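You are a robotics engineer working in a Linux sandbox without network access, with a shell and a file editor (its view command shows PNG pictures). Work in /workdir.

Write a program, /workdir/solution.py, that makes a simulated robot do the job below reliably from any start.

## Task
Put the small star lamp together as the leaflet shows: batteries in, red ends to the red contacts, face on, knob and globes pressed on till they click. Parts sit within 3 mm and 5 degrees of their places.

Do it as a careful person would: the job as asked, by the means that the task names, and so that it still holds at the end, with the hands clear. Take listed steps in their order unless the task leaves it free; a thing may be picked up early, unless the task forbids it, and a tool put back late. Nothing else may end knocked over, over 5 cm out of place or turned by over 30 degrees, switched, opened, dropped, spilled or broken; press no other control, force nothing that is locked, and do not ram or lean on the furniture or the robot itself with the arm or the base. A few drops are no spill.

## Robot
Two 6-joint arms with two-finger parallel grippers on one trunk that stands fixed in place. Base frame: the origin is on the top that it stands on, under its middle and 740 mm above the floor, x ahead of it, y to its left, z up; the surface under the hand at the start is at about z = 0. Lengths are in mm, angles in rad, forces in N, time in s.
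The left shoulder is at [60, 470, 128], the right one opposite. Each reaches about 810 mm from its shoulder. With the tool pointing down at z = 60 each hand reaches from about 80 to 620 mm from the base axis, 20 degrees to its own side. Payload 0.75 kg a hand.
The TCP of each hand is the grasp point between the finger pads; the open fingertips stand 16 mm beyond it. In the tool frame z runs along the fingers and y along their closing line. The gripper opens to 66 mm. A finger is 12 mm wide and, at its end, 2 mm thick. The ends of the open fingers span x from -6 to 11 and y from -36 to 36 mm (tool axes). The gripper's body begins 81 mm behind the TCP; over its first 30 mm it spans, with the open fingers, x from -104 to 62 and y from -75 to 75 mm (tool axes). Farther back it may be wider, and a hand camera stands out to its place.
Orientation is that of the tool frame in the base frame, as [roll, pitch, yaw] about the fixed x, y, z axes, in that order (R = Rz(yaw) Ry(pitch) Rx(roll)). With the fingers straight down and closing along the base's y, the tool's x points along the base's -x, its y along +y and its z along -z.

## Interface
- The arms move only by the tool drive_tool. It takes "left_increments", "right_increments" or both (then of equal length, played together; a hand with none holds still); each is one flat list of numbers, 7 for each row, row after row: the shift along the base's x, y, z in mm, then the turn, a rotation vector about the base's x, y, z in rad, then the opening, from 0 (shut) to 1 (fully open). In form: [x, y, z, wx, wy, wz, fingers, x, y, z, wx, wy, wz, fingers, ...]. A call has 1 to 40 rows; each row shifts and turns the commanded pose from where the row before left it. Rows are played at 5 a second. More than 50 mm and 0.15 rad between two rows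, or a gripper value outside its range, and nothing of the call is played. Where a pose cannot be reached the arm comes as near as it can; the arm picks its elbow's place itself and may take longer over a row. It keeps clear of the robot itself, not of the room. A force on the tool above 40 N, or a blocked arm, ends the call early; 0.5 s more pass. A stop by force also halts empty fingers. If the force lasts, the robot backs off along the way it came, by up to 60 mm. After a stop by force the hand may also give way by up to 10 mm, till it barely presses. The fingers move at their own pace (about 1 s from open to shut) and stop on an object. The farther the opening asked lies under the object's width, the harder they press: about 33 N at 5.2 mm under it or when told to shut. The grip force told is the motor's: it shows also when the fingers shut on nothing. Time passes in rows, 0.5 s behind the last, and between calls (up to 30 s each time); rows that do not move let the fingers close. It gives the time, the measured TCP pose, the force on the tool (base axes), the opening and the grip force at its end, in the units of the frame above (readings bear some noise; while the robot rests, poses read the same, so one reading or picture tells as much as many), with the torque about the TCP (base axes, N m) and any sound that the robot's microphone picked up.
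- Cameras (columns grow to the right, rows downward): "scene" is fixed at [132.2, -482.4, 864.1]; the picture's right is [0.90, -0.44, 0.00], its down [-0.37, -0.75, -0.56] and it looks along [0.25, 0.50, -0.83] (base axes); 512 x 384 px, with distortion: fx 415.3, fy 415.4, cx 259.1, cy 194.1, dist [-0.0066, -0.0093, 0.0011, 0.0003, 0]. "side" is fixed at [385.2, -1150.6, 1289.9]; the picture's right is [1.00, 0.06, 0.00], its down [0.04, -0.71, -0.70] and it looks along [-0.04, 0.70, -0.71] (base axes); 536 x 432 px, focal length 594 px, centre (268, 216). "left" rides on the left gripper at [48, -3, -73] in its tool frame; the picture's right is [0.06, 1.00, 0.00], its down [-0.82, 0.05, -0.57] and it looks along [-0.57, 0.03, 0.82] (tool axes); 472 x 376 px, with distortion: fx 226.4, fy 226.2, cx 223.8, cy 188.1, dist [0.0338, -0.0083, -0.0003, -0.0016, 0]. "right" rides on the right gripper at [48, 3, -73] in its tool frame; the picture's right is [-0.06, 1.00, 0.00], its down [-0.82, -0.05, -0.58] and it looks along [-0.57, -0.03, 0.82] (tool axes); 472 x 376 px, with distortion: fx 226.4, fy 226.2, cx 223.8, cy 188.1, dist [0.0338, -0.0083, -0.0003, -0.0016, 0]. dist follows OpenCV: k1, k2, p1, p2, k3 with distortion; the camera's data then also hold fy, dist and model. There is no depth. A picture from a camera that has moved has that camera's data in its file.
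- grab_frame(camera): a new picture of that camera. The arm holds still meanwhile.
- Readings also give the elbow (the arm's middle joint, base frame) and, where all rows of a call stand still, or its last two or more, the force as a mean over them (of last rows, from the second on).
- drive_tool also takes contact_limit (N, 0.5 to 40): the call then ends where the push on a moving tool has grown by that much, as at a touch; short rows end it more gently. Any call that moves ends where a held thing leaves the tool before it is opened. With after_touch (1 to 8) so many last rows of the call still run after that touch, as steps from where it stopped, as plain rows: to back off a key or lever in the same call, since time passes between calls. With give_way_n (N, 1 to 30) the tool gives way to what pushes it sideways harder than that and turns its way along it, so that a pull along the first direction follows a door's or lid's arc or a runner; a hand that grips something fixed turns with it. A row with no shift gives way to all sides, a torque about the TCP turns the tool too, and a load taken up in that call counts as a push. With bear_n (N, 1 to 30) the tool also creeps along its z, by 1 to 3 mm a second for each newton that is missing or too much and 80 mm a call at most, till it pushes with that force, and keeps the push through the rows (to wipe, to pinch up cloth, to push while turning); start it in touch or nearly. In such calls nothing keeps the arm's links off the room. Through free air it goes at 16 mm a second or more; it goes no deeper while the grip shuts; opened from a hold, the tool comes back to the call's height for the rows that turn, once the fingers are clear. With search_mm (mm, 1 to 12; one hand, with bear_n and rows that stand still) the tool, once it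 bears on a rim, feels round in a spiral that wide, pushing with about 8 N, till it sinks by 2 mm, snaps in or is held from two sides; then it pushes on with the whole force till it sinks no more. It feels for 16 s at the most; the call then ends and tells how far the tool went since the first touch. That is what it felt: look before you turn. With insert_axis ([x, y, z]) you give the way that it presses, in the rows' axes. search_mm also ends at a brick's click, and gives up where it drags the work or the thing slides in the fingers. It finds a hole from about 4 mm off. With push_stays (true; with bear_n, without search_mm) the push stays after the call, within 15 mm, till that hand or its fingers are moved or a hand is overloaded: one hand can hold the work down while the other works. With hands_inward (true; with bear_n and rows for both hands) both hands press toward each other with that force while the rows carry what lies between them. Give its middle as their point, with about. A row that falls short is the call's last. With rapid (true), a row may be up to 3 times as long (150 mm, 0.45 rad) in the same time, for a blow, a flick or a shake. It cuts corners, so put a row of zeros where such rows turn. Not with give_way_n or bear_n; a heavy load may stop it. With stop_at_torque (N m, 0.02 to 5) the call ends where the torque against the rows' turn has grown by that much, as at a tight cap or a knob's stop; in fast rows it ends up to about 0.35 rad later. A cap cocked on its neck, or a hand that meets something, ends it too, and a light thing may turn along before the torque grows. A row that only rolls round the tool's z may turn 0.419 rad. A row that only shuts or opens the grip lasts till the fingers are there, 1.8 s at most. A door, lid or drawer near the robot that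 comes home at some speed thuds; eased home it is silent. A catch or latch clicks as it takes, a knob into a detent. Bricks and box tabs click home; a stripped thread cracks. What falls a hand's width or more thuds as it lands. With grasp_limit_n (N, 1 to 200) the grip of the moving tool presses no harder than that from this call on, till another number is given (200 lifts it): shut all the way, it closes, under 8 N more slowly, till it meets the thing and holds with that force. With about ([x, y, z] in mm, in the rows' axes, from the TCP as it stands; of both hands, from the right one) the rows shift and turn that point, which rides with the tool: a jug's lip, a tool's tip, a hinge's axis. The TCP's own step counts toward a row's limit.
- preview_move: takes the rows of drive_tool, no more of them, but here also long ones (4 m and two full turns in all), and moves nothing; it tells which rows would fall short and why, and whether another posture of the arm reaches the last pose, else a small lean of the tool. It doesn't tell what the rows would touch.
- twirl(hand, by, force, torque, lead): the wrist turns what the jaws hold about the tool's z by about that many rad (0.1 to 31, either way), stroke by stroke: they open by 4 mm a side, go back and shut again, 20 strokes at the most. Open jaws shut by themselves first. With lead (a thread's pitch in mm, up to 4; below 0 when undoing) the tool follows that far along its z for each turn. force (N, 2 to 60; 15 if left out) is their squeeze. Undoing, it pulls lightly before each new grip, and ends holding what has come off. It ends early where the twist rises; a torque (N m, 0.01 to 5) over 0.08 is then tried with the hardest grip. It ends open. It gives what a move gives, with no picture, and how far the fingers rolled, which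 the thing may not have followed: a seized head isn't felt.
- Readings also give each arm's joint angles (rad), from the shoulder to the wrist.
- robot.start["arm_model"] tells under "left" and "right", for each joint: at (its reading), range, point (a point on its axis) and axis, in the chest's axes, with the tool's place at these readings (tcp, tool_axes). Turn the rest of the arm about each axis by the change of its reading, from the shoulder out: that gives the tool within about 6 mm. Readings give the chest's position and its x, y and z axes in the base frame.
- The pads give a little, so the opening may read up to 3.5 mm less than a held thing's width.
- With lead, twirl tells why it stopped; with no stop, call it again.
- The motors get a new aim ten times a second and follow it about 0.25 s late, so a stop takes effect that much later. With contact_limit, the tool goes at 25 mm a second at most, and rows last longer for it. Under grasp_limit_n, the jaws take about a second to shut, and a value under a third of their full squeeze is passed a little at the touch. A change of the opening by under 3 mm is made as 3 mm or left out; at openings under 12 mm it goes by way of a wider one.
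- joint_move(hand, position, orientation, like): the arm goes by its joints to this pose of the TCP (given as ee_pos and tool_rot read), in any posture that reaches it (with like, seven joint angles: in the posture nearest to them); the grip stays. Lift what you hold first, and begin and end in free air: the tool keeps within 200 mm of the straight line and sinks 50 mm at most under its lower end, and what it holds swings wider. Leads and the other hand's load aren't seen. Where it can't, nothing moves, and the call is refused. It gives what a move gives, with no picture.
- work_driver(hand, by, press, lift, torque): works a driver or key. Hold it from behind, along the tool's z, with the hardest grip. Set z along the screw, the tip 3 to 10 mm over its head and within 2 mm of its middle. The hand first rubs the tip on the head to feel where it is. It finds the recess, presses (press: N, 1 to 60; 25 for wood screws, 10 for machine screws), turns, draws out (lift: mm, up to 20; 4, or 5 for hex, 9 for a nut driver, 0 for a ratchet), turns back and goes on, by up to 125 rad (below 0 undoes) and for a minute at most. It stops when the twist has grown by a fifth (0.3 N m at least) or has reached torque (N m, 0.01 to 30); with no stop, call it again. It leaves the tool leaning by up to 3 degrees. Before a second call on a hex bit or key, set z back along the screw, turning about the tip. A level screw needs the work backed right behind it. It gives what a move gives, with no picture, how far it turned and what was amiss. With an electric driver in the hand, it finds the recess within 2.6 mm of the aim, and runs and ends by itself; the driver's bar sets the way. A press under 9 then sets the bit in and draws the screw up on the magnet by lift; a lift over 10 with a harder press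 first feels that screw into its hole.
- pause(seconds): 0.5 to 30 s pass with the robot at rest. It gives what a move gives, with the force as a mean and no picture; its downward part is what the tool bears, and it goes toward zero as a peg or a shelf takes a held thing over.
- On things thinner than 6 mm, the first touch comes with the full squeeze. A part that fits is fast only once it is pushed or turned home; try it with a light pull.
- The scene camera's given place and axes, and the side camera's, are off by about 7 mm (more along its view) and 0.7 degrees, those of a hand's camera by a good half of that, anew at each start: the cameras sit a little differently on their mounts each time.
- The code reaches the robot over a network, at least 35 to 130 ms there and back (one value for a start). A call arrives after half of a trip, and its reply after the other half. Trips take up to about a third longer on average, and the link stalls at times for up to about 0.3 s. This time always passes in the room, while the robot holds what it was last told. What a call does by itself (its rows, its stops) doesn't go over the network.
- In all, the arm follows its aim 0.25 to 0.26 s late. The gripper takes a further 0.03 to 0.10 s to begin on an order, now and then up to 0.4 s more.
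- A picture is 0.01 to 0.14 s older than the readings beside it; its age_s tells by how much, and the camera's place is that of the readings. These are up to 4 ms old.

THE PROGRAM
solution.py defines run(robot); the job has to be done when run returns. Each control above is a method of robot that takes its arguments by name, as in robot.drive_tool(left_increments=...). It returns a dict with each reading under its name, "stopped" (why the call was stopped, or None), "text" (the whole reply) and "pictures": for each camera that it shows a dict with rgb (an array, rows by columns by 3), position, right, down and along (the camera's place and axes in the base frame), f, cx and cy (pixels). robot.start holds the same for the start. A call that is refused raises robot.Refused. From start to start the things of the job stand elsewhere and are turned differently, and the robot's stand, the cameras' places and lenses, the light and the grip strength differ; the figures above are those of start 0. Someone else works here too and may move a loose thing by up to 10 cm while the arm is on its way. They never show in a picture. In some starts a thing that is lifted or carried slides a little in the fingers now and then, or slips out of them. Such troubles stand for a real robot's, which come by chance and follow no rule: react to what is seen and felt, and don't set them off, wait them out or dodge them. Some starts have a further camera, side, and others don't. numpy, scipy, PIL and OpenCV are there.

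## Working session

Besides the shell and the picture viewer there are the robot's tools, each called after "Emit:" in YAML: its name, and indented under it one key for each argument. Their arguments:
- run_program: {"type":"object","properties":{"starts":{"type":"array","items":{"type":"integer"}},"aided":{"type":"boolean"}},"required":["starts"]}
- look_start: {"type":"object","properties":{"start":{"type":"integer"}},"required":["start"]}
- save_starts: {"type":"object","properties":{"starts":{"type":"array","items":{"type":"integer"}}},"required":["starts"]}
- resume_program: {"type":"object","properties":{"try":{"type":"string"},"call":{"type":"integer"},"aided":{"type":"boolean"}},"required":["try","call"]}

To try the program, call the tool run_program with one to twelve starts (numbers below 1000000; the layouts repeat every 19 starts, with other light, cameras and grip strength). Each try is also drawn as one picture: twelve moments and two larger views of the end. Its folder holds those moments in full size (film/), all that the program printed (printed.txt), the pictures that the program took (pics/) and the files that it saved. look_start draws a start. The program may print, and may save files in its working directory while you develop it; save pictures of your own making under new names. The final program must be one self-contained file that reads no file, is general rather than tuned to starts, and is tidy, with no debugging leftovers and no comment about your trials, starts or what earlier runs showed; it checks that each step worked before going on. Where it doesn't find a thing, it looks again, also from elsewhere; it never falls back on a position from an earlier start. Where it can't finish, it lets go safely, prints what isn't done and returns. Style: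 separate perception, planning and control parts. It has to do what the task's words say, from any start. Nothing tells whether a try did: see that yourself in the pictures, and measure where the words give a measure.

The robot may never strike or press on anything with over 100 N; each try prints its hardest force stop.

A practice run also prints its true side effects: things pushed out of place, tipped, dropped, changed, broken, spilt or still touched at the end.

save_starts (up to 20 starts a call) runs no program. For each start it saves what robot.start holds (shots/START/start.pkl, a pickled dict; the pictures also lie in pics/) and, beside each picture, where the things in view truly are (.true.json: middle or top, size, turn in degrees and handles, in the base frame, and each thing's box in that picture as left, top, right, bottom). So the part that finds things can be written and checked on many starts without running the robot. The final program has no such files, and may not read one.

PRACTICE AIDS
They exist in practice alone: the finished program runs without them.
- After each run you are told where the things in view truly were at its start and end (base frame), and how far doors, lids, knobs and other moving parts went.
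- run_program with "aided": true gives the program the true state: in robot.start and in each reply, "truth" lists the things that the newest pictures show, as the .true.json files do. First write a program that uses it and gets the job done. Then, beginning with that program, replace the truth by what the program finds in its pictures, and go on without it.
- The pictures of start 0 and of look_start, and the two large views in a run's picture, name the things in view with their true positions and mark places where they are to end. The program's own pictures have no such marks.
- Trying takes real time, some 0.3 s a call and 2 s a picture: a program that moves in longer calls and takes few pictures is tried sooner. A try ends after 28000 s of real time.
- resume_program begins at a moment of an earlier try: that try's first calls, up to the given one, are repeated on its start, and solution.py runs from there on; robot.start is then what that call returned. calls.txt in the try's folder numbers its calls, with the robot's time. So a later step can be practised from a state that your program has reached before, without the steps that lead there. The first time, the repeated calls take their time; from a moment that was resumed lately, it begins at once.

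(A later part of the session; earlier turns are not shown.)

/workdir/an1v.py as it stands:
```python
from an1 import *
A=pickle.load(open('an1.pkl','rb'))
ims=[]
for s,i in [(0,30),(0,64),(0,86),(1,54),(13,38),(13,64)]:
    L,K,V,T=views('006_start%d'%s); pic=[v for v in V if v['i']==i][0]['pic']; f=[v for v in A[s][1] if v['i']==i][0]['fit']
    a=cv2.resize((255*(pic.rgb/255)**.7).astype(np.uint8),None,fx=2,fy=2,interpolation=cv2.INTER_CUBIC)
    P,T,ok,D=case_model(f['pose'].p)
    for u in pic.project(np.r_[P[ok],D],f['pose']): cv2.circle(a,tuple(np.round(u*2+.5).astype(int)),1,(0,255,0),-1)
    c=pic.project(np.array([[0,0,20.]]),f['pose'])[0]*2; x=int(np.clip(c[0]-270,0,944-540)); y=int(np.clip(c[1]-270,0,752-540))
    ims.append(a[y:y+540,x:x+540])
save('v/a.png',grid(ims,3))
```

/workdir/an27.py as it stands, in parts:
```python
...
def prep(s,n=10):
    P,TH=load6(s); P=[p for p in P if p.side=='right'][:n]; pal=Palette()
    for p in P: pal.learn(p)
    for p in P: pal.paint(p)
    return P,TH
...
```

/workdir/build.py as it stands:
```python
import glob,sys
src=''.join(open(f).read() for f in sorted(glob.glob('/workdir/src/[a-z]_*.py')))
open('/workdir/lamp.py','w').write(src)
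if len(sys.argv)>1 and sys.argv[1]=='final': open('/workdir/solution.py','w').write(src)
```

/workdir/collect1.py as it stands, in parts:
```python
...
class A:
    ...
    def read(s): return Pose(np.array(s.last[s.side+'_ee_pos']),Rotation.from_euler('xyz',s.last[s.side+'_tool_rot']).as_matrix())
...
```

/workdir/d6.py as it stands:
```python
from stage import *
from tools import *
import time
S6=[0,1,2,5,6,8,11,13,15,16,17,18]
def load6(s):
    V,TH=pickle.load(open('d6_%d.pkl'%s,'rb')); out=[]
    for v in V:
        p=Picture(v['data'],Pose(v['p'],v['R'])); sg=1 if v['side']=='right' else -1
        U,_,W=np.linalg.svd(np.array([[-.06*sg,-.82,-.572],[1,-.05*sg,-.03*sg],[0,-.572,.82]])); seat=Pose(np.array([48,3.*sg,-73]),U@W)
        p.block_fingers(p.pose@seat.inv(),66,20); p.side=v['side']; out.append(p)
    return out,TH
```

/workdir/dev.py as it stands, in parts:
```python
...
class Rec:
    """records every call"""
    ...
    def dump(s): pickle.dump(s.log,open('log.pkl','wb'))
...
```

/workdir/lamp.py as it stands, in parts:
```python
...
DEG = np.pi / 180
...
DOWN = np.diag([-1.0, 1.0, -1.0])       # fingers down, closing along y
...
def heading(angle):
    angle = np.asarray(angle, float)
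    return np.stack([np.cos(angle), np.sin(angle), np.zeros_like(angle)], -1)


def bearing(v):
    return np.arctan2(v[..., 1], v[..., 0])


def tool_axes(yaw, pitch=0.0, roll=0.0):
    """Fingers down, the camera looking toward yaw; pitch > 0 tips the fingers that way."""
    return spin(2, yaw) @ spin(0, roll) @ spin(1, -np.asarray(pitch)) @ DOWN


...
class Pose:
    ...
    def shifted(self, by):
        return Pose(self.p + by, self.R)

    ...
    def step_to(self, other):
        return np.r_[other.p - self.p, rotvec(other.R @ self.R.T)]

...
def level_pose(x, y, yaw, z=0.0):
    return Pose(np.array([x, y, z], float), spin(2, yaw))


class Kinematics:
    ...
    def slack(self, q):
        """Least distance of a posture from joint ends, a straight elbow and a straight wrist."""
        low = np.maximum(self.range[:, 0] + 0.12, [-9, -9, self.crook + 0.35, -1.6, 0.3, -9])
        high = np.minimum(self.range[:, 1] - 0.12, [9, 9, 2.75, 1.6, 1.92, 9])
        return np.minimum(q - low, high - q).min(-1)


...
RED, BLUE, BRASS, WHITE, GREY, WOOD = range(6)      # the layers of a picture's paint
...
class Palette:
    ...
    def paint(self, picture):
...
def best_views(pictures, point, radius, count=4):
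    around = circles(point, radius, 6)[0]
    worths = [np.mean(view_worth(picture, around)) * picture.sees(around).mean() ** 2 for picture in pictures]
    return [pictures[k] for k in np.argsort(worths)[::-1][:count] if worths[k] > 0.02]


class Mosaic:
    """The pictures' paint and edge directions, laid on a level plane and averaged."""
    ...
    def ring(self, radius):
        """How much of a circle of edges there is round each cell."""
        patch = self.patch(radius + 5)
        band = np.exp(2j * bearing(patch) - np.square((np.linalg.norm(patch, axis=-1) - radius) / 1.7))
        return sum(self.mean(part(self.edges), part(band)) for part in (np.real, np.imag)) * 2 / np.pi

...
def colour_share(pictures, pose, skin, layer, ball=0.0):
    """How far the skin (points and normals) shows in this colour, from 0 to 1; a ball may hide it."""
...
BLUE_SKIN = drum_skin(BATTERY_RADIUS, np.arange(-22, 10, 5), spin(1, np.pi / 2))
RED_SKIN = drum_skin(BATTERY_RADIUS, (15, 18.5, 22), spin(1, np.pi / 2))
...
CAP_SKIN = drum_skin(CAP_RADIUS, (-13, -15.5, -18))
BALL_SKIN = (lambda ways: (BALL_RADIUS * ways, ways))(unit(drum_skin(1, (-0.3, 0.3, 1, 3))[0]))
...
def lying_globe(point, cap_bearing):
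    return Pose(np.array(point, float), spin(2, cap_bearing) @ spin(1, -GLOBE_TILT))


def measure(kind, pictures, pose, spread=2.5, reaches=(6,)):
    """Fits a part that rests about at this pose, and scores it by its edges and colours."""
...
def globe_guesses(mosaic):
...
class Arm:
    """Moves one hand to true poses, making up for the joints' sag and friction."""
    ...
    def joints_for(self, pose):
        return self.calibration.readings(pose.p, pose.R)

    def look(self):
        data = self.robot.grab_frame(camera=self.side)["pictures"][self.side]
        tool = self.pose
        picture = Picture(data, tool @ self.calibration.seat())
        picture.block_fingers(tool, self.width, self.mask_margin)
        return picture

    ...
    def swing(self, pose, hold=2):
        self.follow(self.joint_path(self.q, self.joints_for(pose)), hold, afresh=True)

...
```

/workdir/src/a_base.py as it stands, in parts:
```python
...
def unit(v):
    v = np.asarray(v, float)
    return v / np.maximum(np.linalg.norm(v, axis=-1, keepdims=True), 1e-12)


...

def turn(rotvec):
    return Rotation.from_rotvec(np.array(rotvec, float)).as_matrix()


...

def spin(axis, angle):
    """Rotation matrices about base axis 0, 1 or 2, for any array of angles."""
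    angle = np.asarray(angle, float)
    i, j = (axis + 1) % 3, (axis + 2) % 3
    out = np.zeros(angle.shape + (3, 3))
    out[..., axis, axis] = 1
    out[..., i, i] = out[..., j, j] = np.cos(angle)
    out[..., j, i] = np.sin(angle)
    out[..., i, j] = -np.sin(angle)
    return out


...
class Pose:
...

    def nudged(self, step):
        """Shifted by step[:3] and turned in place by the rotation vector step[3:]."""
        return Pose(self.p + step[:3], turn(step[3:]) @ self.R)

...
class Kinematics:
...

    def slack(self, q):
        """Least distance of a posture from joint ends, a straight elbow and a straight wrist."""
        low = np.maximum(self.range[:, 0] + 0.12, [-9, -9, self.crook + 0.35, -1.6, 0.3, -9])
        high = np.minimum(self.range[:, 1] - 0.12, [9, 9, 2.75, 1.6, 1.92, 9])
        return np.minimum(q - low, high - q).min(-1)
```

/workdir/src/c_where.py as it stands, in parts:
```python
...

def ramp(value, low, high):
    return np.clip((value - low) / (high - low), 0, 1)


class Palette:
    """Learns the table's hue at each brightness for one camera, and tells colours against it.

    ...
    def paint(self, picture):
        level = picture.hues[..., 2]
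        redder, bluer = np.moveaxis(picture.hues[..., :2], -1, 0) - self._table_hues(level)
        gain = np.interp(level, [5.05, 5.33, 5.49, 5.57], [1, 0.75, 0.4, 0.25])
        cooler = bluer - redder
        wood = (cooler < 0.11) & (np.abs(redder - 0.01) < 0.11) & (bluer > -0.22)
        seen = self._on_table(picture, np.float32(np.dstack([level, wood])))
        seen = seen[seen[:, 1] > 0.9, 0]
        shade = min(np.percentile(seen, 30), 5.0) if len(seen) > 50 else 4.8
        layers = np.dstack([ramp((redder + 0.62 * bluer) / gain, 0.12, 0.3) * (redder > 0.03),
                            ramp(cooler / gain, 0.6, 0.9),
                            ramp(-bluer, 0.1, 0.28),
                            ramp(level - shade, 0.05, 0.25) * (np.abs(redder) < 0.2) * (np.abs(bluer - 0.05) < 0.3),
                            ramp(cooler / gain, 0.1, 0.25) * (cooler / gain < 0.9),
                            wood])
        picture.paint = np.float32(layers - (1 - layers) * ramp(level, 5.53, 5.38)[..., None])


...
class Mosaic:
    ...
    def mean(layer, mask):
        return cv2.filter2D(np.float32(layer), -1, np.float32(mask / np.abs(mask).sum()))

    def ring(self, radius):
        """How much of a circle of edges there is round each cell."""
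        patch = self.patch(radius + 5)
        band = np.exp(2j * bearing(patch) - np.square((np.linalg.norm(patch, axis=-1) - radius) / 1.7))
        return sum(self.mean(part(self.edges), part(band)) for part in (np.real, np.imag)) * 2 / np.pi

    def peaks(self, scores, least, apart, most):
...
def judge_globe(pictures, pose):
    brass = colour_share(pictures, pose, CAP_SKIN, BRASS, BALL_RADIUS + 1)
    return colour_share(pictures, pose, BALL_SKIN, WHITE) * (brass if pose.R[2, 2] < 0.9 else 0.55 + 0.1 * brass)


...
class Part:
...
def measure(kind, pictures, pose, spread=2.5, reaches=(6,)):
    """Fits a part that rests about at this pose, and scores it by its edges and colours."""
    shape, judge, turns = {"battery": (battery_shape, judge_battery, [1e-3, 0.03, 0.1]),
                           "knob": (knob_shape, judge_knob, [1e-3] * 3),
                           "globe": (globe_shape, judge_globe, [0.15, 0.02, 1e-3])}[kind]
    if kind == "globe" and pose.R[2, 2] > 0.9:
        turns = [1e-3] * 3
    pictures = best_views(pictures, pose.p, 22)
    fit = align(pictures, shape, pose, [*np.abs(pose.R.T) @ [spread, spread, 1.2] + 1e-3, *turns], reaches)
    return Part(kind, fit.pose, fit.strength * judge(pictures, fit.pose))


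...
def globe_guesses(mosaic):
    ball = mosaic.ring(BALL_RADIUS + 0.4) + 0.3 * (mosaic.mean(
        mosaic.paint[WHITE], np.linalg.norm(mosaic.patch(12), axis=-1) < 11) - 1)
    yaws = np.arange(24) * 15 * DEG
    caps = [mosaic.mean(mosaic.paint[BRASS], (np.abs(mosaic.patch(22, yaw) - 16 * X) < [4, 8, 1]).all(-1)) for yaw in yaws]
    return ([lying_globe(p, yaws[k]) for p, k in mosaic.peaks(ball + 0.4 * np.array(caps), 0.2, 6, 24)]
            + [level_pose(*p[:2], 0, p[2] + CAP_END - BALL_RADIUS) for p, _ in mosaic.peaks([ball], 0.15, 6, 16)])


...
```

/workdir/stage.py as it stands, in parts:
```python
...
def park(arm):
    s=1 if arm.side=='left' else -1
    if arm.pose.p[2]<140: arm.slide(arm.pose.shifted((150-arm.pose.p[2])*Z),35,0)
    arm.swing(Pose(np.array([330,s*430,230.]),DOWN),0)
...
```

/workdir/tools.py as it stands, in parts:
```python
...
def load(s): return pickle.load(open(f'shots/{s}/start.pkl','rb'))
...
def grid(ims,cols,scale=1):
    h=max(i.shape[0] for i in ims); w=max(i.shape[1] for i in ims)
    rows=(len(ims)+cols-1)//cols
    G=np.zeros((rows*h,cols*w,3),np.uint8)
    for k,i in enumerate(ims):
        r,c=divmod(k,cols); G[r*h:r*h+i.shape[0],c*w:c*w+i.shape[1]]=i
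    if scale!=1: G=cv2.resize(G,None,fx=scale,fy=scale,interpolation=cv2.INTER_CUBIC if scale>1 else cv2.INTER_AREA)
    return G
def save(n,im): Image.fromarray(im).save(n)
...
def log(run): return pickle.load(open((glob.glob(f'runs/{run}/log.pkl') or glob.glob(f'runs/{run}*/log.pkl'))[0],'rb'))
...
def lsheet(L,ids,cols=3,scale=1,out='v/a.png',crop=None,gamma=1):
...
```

```bash
cd /workdir && cat > an29.py <<'EOF'
from an27 import *
ims=[]; np.set_printoptions(precision=2)
for s in (0,17,5):
    P,TH=prep(s); yc=[t for t in TH if 'case' in t['name']][0]['centre'][1]
    m=Mosaic(P,(-30,yc-370),(660,yc-100),13.9); f=lambda a:np.ascontiguousarray(np.clip(a,0,255).astype(np.uint8).transpose(1,0,2))
    ims+=[f(128+127*m.paint[[RED,BRASS,BLUE]].transpose(1,2,0)),f(128+127*m.paint[[WHITE,WOOD,GREY]].transpose(1,2,0)),f(np.dstack([m.ring(14.3)*400]*3))]
    G=globe_guesses(m)
    for t in TH:
        if t['name']=='lamp globe' and t['tilt']>40:
            cap=(t['yaw']+90)*DEG; pose=lying_globe(t['centre']-3.1*heading(cap)+Z,cap); g=min([g for g in G if g.R[2,2]<.9],key=lambda g:np.linalg.norm(g.p-pose.p))
            V=best_views(P,pose.p,22); a=measure('globe',P,pose); b=measure('globe',P,g)
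            print(s,t['centre'],'guess',(g.p-pose.p).round(),round(np.linalg.norm(g.step_to(pose)[3:])/DEG),'%.2f %.2f'%(a.score,b.score),'%.2f %.2f'%(colour_share(V,a.pose,CAP_SKIN,BRASS,14.9),colour_share(V,a.pose,BALL_SKIN,WHITE)),len(V))
        if t['name']=='battery':
            pose=level_pose(*t['centre'][:2],t['yaw']*DEG,7); V=best_views(P,pose.p,22); a=measure('battery',P,pose)
            print(s,'bat',t['centre'],'%.2f %.2f %.2f'%(a.score,colour_share(V,a.pose,BLUE_SKIN,BLUE),colour_share(V,a.pose,RED_SKIN,RED)),len(V))
save('v/a.png',grid(ims,3,1.2))
EOF
python3 an29.py
```

```text
0 bat [199.0, -268.0, 7.0] 0.39 0.93 0.94 4
0 bat [467.0, -183.0, 7.0] 0.06 0.20 0.93 4
0 [282.0, -191.0, 13.0] guess [-0. -1. -0.] 2 0.41 0.42 0.91 0.94 4
0 [340.0, -265.0, 13.0] guess [ 0.  0. -0.] 9 0.56 0.57 0.90 0.94 4
0 [119.0, -220.0, 13.0] guess [ 1. -0. -0.] 7 0.49 0.51 0.86 0.92 4
0 [566.0, -246.0, 13.0] guess [ 1. -2. -0.] 3 0.52 0.52 0.88 0.94 4
0 [255.0, -293.0, 13.0] guess [ 0. -1. -0.] 4 0.52 0.52 0.89 0.94 4
0 [364.0, -188.0, 13.0] guess [-0.  1. -0.] 72 0.07 0.00 0.16 0.94 4
17 bat [514.0, -144.0, 7.0] 0.28 0.61 0.94 4
17 bat [571.0, -136.0, 7.0] 0.19 0.34 0.94 4
17 [328.0, -208.0, 13.0] guess [ 1. -1. -0.] 5 0.55 0.55 0.91 0.94 4
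17 [279.0, -134.0, 13.0] guess [ 0. -1. -0.] 10 0.18 0.18 0.31 0.94 4
17 [74.0, -100.0, 13.0] guess [ 1. -3. -0.] 29 0.00 0.00 0.00 0.92 1
17 [80.0, -194.0, 13.0] guess [-1. -0. -0.] 3 0.51 0.51 0.80 0.94 3
17 [158.0, -217.0, 13.0] guess [-0.  1. -0.] 3 0.51 0.51 0.83 0.93 4
17 [341.0, -104.0, 13.0] guess [-58. -30.  -0.] 77 0.03 0.18 0.06 0.94 4
5 bat [109.0, -89.0, 7.0] 0.44 0.89 0.91 1
5 bat [503.0, -143.0, 7.0] 0.30 0.79 0.93 4
5 [221.0, -147.0, 13.0] guess [ 0. -0. -0.] 3 0.47 0.47 0.76 0.94 4
5 [141.0, -146.0, 13.0] guess [-0.  1. -0.] 6 0.46 0.44 0.75 0.94 4
5 [5.0, -108.0, 13.0] guess [-1. -1. -0.] 2 0.12 0.12 0.34 0.93 2
5 [278.0, -195.0, 13.0] guess [ 1.  0. -0.] 6 0.50 0.49 0.87 0.93 4
5 [332.0, -96.0, 13.0] guess [ 0.  1. -0.] 3 0.36 0.33 0.90 0.94 4
5 [538.0, -224.0, 13.0] guess [ 2.  0. -0.] 13 0.27 0.26 0.47 0.91 4
```

View /workdir/v/a.png

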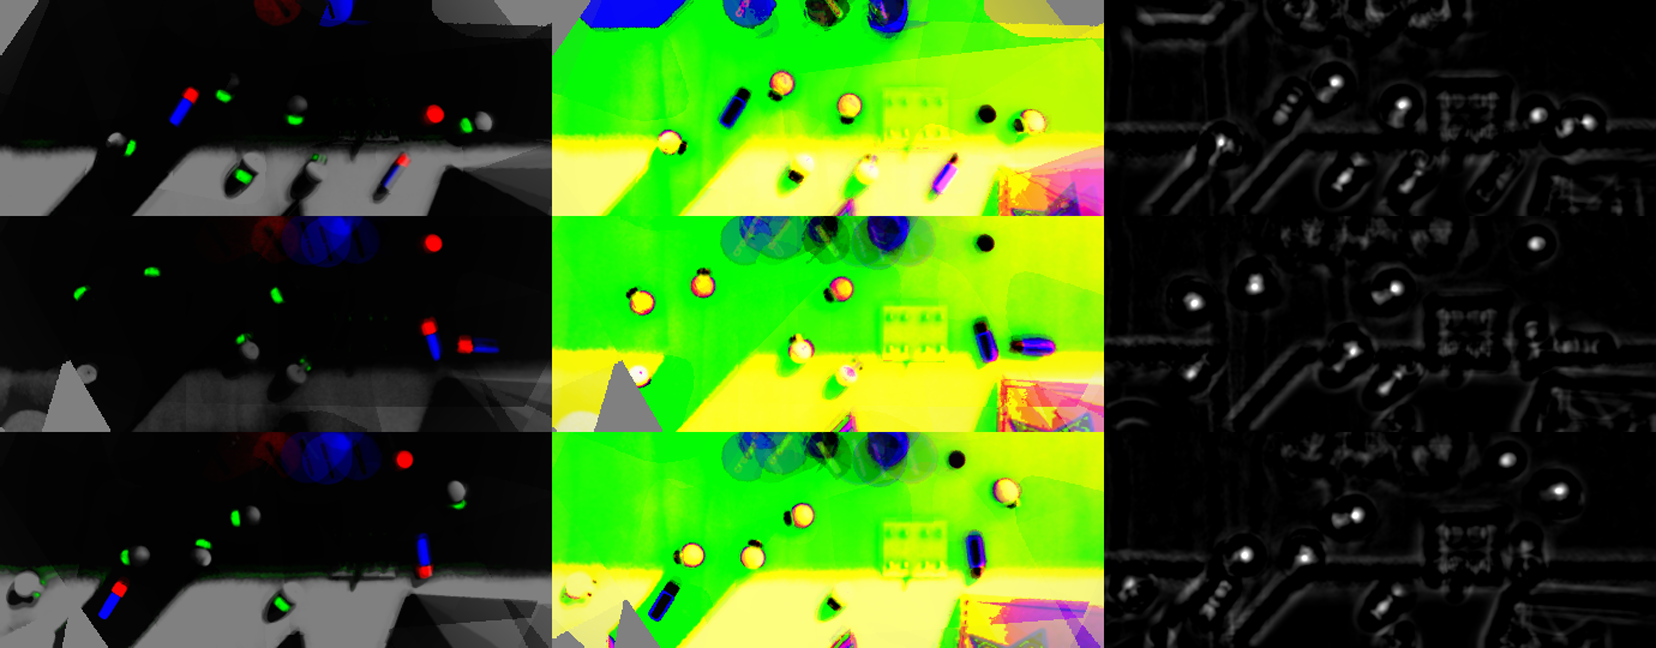

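```bash
cd /workdir && python3 - <<'EOF'
s=open('src/c_where.py').read()
s=s.replace("ramp(cooler / gain, 0.6, 0.9),","ramp(cooler / np.interp(level, [4.4, 4.9, 5.3, 5.5], [0.6, 0.4, 0.18, 0.1]), 1, 1.4),")
s=s.replace("ramp(-bluer, 0.1, 0.28),","ramp(-bluer / gain, 0.1, 0.28) * (bluer < -0.06),")
s=s.replace("ramp(level, 5.53, 5.38)","ramp(level, 5.5, 5.3)")
s=s.replace("(brass if pose.R[2, 2] < 0.9 else 0.55 + 0.1 * brass)","(0.3 + 0.7 * brass if pose.R[2, 2] < 0.9 else 0.7)")
s=s.replace("    return Part(kind, fit.pose, fit.strength * judge(pictures, fit.pose))","    return Part(kind, fit.pose, fit.strength * judge(pictures, fit.pose) * ramp(fit.pose.p[2] - pose.p[2], -4, -1.5))")
s=s.replace('''    caps = [mosaic.mean(mosaic.paint[BRASS], (np.abs(mosaic.patch(22, yaw) - 16 * X) < [4, 8, 1]).all(-1)) for yaw in yaws]
''','''    caps = []
    for yaw in yaws:
        x, y, _ = np.abs(np.moveaxis(mosaic.patch(24, yaw) - 16 * X, -1, 0))
        outline = np.exp(2j * yaw) * (1.0 * ((np.abs(x - 5) < 1.2) & (y < 7)) - ((x < 4) & (np.abs(y - 9) < 1.2)))
        caps.append(mosaic.mean(mosaic.paint[BRASS], (x < 4) & (y < 8)) + 0.7 * mosaic.match(outline))
''')
s=s.replace('''    def ring(self, radius):
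        """How much of a circle of edges there is round each cell."""
        patch = self.patch(radius + 5)
        band = np.exp(2j * bearing(patch) - np.square((np.linalg.norm(patch, axis=-1) - radius) / 1.7))
        return sum(self.mean(part(self.edges), part(band)) for part in (np.real, np.imag)) * 2 / np.pi
''','''    def match(self, outline):
        """How well the edges round each cell follow an outline, given by its normals' doubled angles."""
        outline = np.complex64(outline / np.abs(outline).sum())
        return sum(cv2.filter2D(np.float32(part(self.edges)), -1, part(outline).copy()) for part in (np.real, np.imag))

    def ring(self, radius):
        patch = self.patch(radius + 5)
        return self.match(np.exp(2j * bearing(patch) - np.square((np.linalg.norm(patch, axis=-1) - radius) / 1.7)))
''')
s=s.replace("ball + 0.4 * np.array(caps), 0.2, 6, 24","ball + 0.4 * np.array(caps), 0.1, 6, 30")
open('src/c_where.py','w').write(s)
EOF
python3 build.py; python3 an27.py
```

```text
0 3.3s b0.39 b0.29 k0.41 g0.62 g0.55 g0.54 g0.53 g0.44 g0.28 | FALSE g0.20@263,-170,12 g0.13@77,-206,16 | MISSED []
1 2.8s b0.57 b0.39 k0.30 g0.59 g0.57 g0.56 g0.54 g0.54 g0.52 | FALSE | MISSED []
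2 3.0s b0.44 b0.36 k0.38 g0.51 g0.45 g0.45 g0.43 g0.42 g0.32 | FALSE k0.09@286,-208,6 g0.16@86,-211,13 g0.12@534,-207,13 g0.09@-18,-211,13 g0.09@470,-209,11 g0.07@498,-212,12 | MISSED []
5 2.8s b0.45 b0.35 k0.35 g0.52 g0.51 g0.49 g0.39 g0.36 g0.31 | FALSE g0.17@313,-75,12 g0.13@316,-49,12 g0.11@300,-41,13 | MISSED []
6 3.0s b0.44 b0.42 k0.31 g0.57 g0.57 g0.51 g0.47 g0.42 g0.40 | FALSE | MISSED []
8 2.9s b0.34 b0.33(d3 a1) k0.23 g0.49 g0.42 g0.42 g0.37 g0.37 g0.28 | FALSE k0.08@311,-451,7 g0.12@271,-200,11 | MISSED []
11 3.0s b0.37 b0.31 k0.32 g0.58 g0.53 g0.47 g0.46 g0.39 g0.15(d5 a999) | FALSE g0.14@83,-205,15 g0.13@278,-169,13 g0.10@447,-195,11 | MISSED []
13 3.0s b0.61 b0.56 k0.27 g0.58 g0.56 g0.51 g0.49 g0.42 g0.36 | FALSE g0.11@222,-210,10 | MISSED []
15 3.0s b0.47 b0.19 k0.30 g0.50 g0.49 g0.48 g0.45 g0.35 g0.31 | FALSE | MISSED []
16 2.8s b0.48 b0.38 k0.26 g0.65 g0.61 g0.61 g0.50 g0.44(d4 a-3) g0.33 | FALSE g0.12@211,-55,16 | MISSED []
17 2.6s b0.52 b0.42 k0.39 g0.58 g0.56 g0.56 g0.38(d6 a999) g0.33 g0.16 | FALSE | MISSED []
18 2.9s b0.40 b0.37 k0.33 g0.55 g0.52 g0.44 g0.43 g0.40 g0.35 | FALSE g0.17@435,-218,13 g0.14@86,-209,16 g0.11@288,-183,10 g0.09@442,-205,11 | MISSED []
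```

```bash
cd /workdir && cat > solution.py <<'EOF'
import sys; sys.path.insert(0,'/workdir')
from stage import *
def run(robot):
    robot=Rec(robot)
    try: main(robot)
    finally: robot.dump()
def main(robot):
    arms={s:Arm(robot,s) for s in('right','left')}; park(arms['left']); a=arms['right']; shown=0
    a.swing(Pose(np.array([170,-200,200.]),DOWN))
    out=[]
    for p in [(5,-108,20),(5,-130,20),(85,-337,20),(38,-274,20),(110,0,25),(140,0,25),(75,-99,20)]:
        line=''
        for yaw in range(0,360,45):
            for pit in(0,):
                P=Pose(np.array(p,float),tool_axes(yaw*DEG,pit*DEG)); up=P.shifted(150*Z)
                rows=[*a.aim.step_to(up),.65,*up.step_to(P),.65]
                r=robot.preview_move(right_increments=[float(x) for x in rows])
                if shown<1: print({k:v for k,v in r.items()}); shown+=1
                out.append((p,yaw,r['text'])); line+=' %d:%.2f'%(yaw,a.kin.slack(a.joints_for(P)))
        print(p,line)
    pickle.dump(out,open('prev.pkl','wb'))
    for p,yaw,pit in(((200,-120,200),-30,-40),((150,-200,200),150,30),((200,-300,200),-130,25)):
        a.swing(Pose(np.array(p,float),tool_axes(yaw*DEG,pit*DEG))); a.look()
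EOF
```

```text
(no output)
```

Emit:
run_program:
  starts: [5]

```text
start 5: the program crashed; ended at 20 s after 63 calls; force stops 0; side effects: none; picture: runs/013_start5/film.png
truly, at the start (base frame, mm): star face plate middle [287.0, 348.0, 10.0], turned -94.0 degrees; battery middle [109.0, -89.0, 7.0], turned -57.0 degrees; battery middle [503.0, -143.0, 7.0], turned 82.0 degrees; lamp globe middle [221.0, -147.0, 13.0], turned -168.0 degrees; lamp globe middle [141.0, -146.0, 13.0], turned 84.0 degrees; lamp globe middle [5.0, -108.0, 13.0], turned -58.0 degrees; lamp globe middle [278.0, -195.0, 13.0], turned 84.0 degrees; lamp globe middle [332.0, -96.0, 13.0], turned 42.0 degrees; lamp globe middle [538.0, -224.0, 13.0], turned -28.0 degrees; dimmer knob middle [476.0, -265.0, 7.0], turned -167.0 degrees; poppy seeds tin middle [388.0, -285.0, 43.0], turned -107.0 degrees; cinnamon tin middle [308.0, -285.0, 43.0], turned -124.0 degrees; star lamp case middle [315.0, 70.0, 29.0], turned -90.0 degrees; battery card middle [426.0, -155.0, 6.0], turned -90.0 degrees; cloves tin middle [228.0, -285.0, 43.0], turned -56.0 degrees; thyme tin middle [388.0, -365.0, 43.0], turned -73.0 degrees
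truly, at the end (base frame, mm): star face plate middle [287.0, 348.0, 10.0], turned -94.0 degrees; battery middle [109.0, -89.0, 7.0], turned -57.0 degrees; battery middle [503.0, -143.0, 7.0], turned 82.0 degrees; lamp globe middle [221.0, -147.0, 13.0], turned -168.0 degrees; lamp globe middle [141.0, -146.0, 13.0], turned 84.0 degrees; lamp globe middle [5.0, -108.0, 13.0], turned -58.0 degrees; lamp globe middle [278.0, -195.0, 13.0], turned 84.0 degrees; lamp globe middle [332.0, -96.0, 13.0], turned 42.0 degrees; lamp globe middle [538.0, -224.0, 13.0], turned -28.0 degrees; dimmer knob middle [476.0, -265.0, 7.0], turned -167.0 degrees; cloves tin middle [228.0, -285.0, 43.0], turned -56.0 degrees; paprika tin middle [228.0, -365.0, 43.0], turned -107.0 degrees; cinnamon tin middle [308.0, -285.0, 43.0], turned -124.0 degrees; mace tin middle [308.0, -365.0, 43.0], turned -90.0 degrees; salt mill head middle [323.0, 555.0, 20.0], turned 90.0 degrees; poppy seeds tin middle [388.0, -285.0, 43.0], turned -107.0 degrees
{'stopped': None, 'text': 'every row is in reach', 'every row is in reach': '', 'pictures': {}}
(5, -108, 20)  0:0.61 45:0.61 90:0.61 135:0.61 180:0.61 225:0.61 270:-0.06 315:0.43
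(5, -130, 20)  0:0.58 45:0.58 90:0.58 135:0.58 180:0.58 225:0.58 270:-0.05 315:0.42
(85, -337, 20)  0:-0.04 45:-0.04 90:-0.04 135:-0.04 180:-0.04 225:-0.04 270:-0.04 315:-0.04
(38, -274, 20)  0:0.15 45:0.15 90:0.15 135:0.15 180:0.15 225:0.15 270:-0.10 315:0.15
(110, 0, 25)  0:0.57 45:0.57 90:0.57 135:0.57 180:0.57 225:0.47 270:-0.10 315:0.57
(140, 0, 25)  0:0.56 45:0.56 90:0.56 135:0.56 180:0.56 225:0.41 270:-0.04 315:0.56
(75, -99, 20)  0:0.61 45:0.61 90:0.61 135:0.61 180:0.61 225:0.54 270:-0.17 315:0.61
Traceback (most recent call last):
  File "solution.py", line 5, in run
    try: main(robot)
         ~~~~^^^^^^^
  File "solution.py", line 23, in main
    a.swing(Pose(np.array(p,float),tool_axes(yaw*DEG,pit*DEG))); a.look()
    ~~~~~~~^^^^^^^^^^^^^^^^^^^^^^^^^^^^^^^^^^^^^^^^^^^^^^^^^^^^
  File "/workdir/lamp.py", line 951, in swing
    self.follow(self.joint_path(self.q, self.joints_for(pose)), hold, afresh=True)
    ~~~~~~~~~~~^^^^^^^^^^^^^^^^^^^^^^^^^^^^^^^^^^^^^^^^^^^^^^^^^^^^^^^^^^^^^^^^^^^
  File "/workdir/lamp.py", line 937, in follow
    self._play(aims, hold)
    ~~~~~~~~~~^^^^^^^^^^^^
  File "/workdir/lamp.py", line 926, in _play
    raise Setback(f"the {self.side} arm was stopped: {self.reply['stopped'] or 'out of reach'}")
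lamp.Setback: the right arm was stopped: out of reach
```

```bash
cd /workdir && python3 -c "
from tools import *
o=pickle.load(open('runs/013_start5/prev.pkl','rb'))
for p,y,t in o:
    if t!='every row is in reach': print(p,y,t[:330].replace('\n',' / '))
L=log('013_start5'); print([l for l in L[-1][2]['text'].split('\n') if 'reach' in l or 'joint' in l])
ids=[i for i,r in enumerate(L) if r[0]=='grab_frame']; lsheet(L,ids,2,1.2,gamma=.7)
"
```

```text
(5, -108, 20) 90 right hand would fall short: row 2 (row 2: the arm would meet the robot's body; short by 85.0 mm and 0.0 rad; no clear posture reaches the last pose from here; it does with the tool turned by [0.192, 0.192, 0.0] rad about the base axes)
(5, -108, 20) 135 right hand would fall short: row 1, 2 (row 1: the arm would meet the robot's body; short by 8.0 mm and 0.105 rad; another posture of the arm reaches the last pose)
(5, -108, 20) 180 right hand would fall short: row 1, 2 (row 1: joint 6 at its end (1 is at the shoulder); short by 96.0 mm and 1.571 rad; no clear posture reaches the last pose from here; it does with the tool turned by [0.262, 0.0, 0.0] rad about the base axes)
(5, -108, 20) 225 right hand would fall short: row 1, 2 (row 1: joint 6 at its end (1 is at the shoulder); short by 70.0 mm and 0.855 rad; another posture of the arm reaches the last pose)
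(5, -108, 20) 270 right hand would fall short: row 1, 2 (row 1: joint 6 at its end (1 is at the shoulder); short by 22.0 mm and 0.175 rad; another posture of the arm reaches the last pose)
(5, -130, 20) 90 right hand would fall short: row 2 (row 2: the arm would meet the robot's body; short by 27.0 mm and 0.0 rad; no clear posture reaches the last pose from here; it does with the tool turned by [0.0, 0.262, 0.0] rad about the base axes)
(5, -130, 20) 180 right hand would fall short: row 1, 2 (row 1: joint 6 at its end (1 is at the shoulder); short by 92.0 mm and 1.571 rad; another posture of the arm reaches the last pose)
(5, -130, 20) 225 right hand would fall short: row 1, 2 (row 1: joint 6 at its end (1 is at the shoulder); short by 67.0 mm and 0.855 rad; another posture of the arm reaches the last pose)
(5, -130, 20) 270 right hand would fall short: row 1, 2 (row 1: joint 6 at its end (1 is at the shoulder); short by 22.0 mm and 0.192 rad; another posture of the arm reaches the last pose)
(85, -337, 20) 0 right hand would fall short: row 2 (row 2: the arm would meet the robot's body; short by 91.0 mm and 0.0 rad; no clear posture reaches the last pose from here)
(85, -337, 20) 45 right hand would fall short: row 2 (row 2: the arm would meet the robot's body; short by 69.0 mm and 0.0 rad; no clear posture reaches the last pose from here; it does with the tool turned by [-0.524, 0.0, 0.0] rad about the base axes)
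(85, -337, 20) 90 right hand would fall short: row 2 (row 2: the arm would meet the robot's body; short by 28.0 mm and 0.0 rad; no clear posture reaches the last pose from here; it does with the tool turned by [-0.192, -0.192, 0.0] rad about the base axes)
(85, -337, 20) 135 right hand would fall short: row 2 (row 2: the arm would meet the robot's body; short by 87.0 mm and 0.0 rad; no clear posture reaches the last pose from here)
(85, -337, 20) 180 right hand would fall short: row 1, 2 (row 1: joint 6 at its end (1 is at the shoulder); short by 71.0 mm and 1.361 rad; no clear posture reaches the last pose from here)
(85, -337, 20) 225 right hand would fall short: row 1, 2 (row 1: joint 6 at its end (1 is at the shoulder); short by 42.0 mm and 0.593 rad; no clear posture reaches the last pose from here; it does with the tool turned by [-0.524, 0.0, 0.0] rad about the base axes)
(85, -337, 20) 270 right hand would fall short: row 2 (row 2: the arm would meet the robot's body; short by 37.0 mm and 0.0 rad; no clear posture reaches the last pose from here; it does with the tool turned by [-0.192, -0.192, 0.0] rad about the base axes)
(85, -337, 20) 315 right hand would fall short: row 2 (row 2: the arm would meet the robot's body; short by 89.0 mm and 0.0 rad; no clear posture reaches the last pose from here)
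(38, -274, 20) 180 right hand would fall short: row 1, 2 (row 1: joint 6 at its end (1 is at the shoulder); short by 74.0 mm and 1.484 rad; another posture of the arm reaches the last pose)
(38, -274, 20) 225 right hand would fall short: row 1, 2 (row 1: joint 6 at its end (1 is at the shoulder); short by 52.0 mm and 0.768 rad; another posture of the arm reaches the last pose)
(38, -274, 20) 270 right hand would fall short: row 1, 2 (row 1: joint 6 at its end (1 is at the shoulder); short by 14.0 mm and 0.122 rad; another posture of the arm reaches the last pose)
(110, 0, 25) 180 right hand would fall short: row 1, 2 (row 1: joint 6 at its end (1 is at the shoulder); short by 98.0 mm and 1.449 rad; no clear posture reaches the last pose from here; it does with the tool turned by [-0.192, 0.192, 0.0] rad about the base axes)
(110, 0, 25) 225 right hand would fall short: row 1, 2 (row 1: joint 6 at its end (1 is at the shoulder); short by 63.0 mm and 0.716 rad; another posture of the arm reaches the last pose)
(140, 0, 25) 180 right hand would fall short: row 1, 2 (row 1: joint 6 at its end (1 is at the shoulder); short by 92.0 mm and 1.414 rad; another posture of the arm reaches the last pose)
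(140, 0, 25) 225 right hand would fall short: row 1, 2 (row 1: joint 6 at its end (1 is at the shoulder); short by 57.0 mm and 0.663 rad; another posture of the arm reaches the last pose)
(75, -99, 20) 135 right hand would fall short: row 2 (row 2: the arm would meet the robot's body; short by 8.0 mm and 0.0 rad; no clear posture reaches the last pose from here; it does with the tool turned by [0.192, -0.192, 0.0] rad about the base axes)
(75, -99, 20) 180 right hand would fall short: row 1, 2 (row 1: joint 6 at its end (1 is at the shoulder); short by 68.0 mm and 1.466 rad; another posture of the arm reaches the last pose)
(75, -99, 20) 225 right hand would fall short: row 1, 2 (row 1: joint 6 at its end (1 is at the shoulder); short by 45.0 mm and 0.75 rad; another posture of the arm reaches the last pose)
(75, -99, 20) 270 right hand would fall short: row 1, 2 (row 1: joint 6 at its end (1 is at the shoulder); short by 3.0 mm and 0.035 rad; no clear posture reaches the last pose from here; it does with the tool turned by [0.0, 0.262, 0.0] rad about the base axes)
['left_joint angles: [0.143, -0.29, 0.0, 1.883, 0.003, 1.543, 0.14]', 'right_joint angles: [0.883, -0.168, 0.0, 1.925, 0.035, 1.806, -3.056]', 'right hand out of reach, approached as far as the arm can: row 12 (row 12: joint 6 at its end (1 is at the shoulder); short by 7.0 mm and 0.07 rad)', "right joints allow a turn about the tool's z of: [6.109, 0.0]"]
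```

View /workdir/v/a.png

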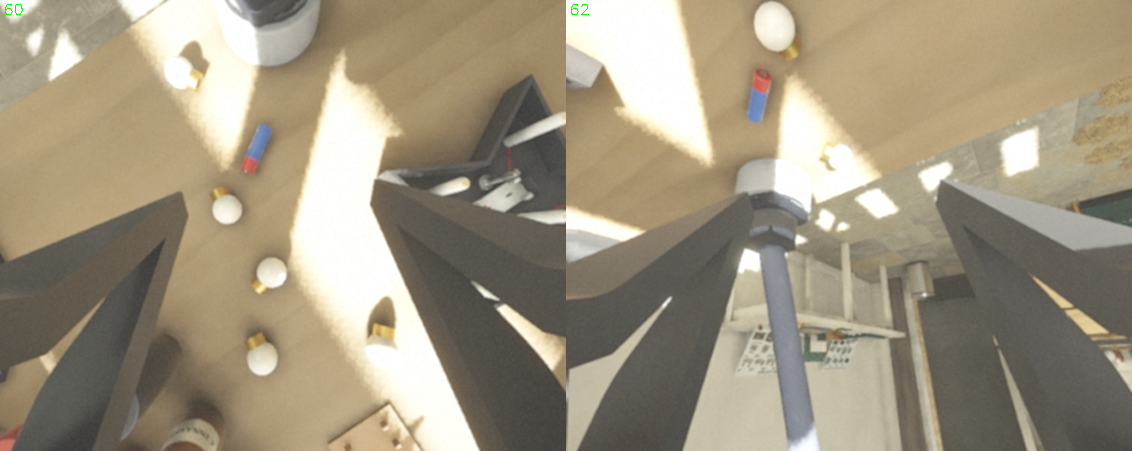

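```bash
cd /workdir && df -h . | tail -1 && du -sh runs && mkdir -p old && mv an?.py an1?.py an1v.py ba*.py ba*.pkl k?.py kin.py geo.py collect1.py an*.pkl an11.npy t[2-4].py old/ 2>/dev/null; cp -r src old/src_v1; rm src/c_where.py; python3 - <<'EOF'
s=open('src/a_base.py').read()
s=s.replace('''def turn(rotvec):''','''def ramp(value, low, high):
    """0 at low, 1 at high, and flat beyond them."""
    return np.clip((value - low) / (high - low), 0, 1)


def turn(rotvec):''')
s=s.replace('''def spin(axis, angle):''','''def righting(direction, target):
    """The smallest rotation that takes a direction to a target."""
    axis = np.cross(direction, target)
    return turn(unit(axis) * np.arctan2(np.linalg.norm(axis), np.dot(direction, target)))


def spin(axis, angle):''')
s=s.replace('''    def nudged(self, step):''','''    def backed(self, distance):
        """Drawn back along its own z, as a hand is along its fingers."""
        return self.shifted(-distance * self.R[:, 2])

    def nudged(self, step):''')
i=s.index('    def slack(self, q):')
s=s[:i]+'''    def strain(self, q):
        """A cost that rises near joint ends, a straight elbow and a straight wrist; infinite past them."""
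        low = np.maximum(self.range[:, 0] + 0.12, [-9, -9, self.crook + 0.3, -1.6, 0.25, -9])
        high = np.minimum(self.range[:, 1] - 0.12, [9, 9, 9, 1.6, 9, 9])
        slack = np.minimum(q - low, high - q)
        return np.where(slack.min(-1) < 0, np.inf, 8 * np.sum(ramp(slack, 0.25, 0) ** 2, -1))
'''
open('src/a_base.py','w').write(s)
EOF
python3 -c "
from tools import *
import numpy as np
m=load(0)['arm_model']['right']; print(np.round(m['range'],2).tolist(), m['at'])"
```

```text
/dev/vda        252G  2.7G   79G   4% /
809M	runs
[[-3.05, 3.05], [-1.82, 1.22], [0.0, 0.0], [0.03, 3.11], [-3.05, 3.05], [-1.83, 2.2], [-3.05, 3.05]] [0.86115, 0.03054, 0.0, 1.35158, 0.00227, 1.77849, 0.85678]
```

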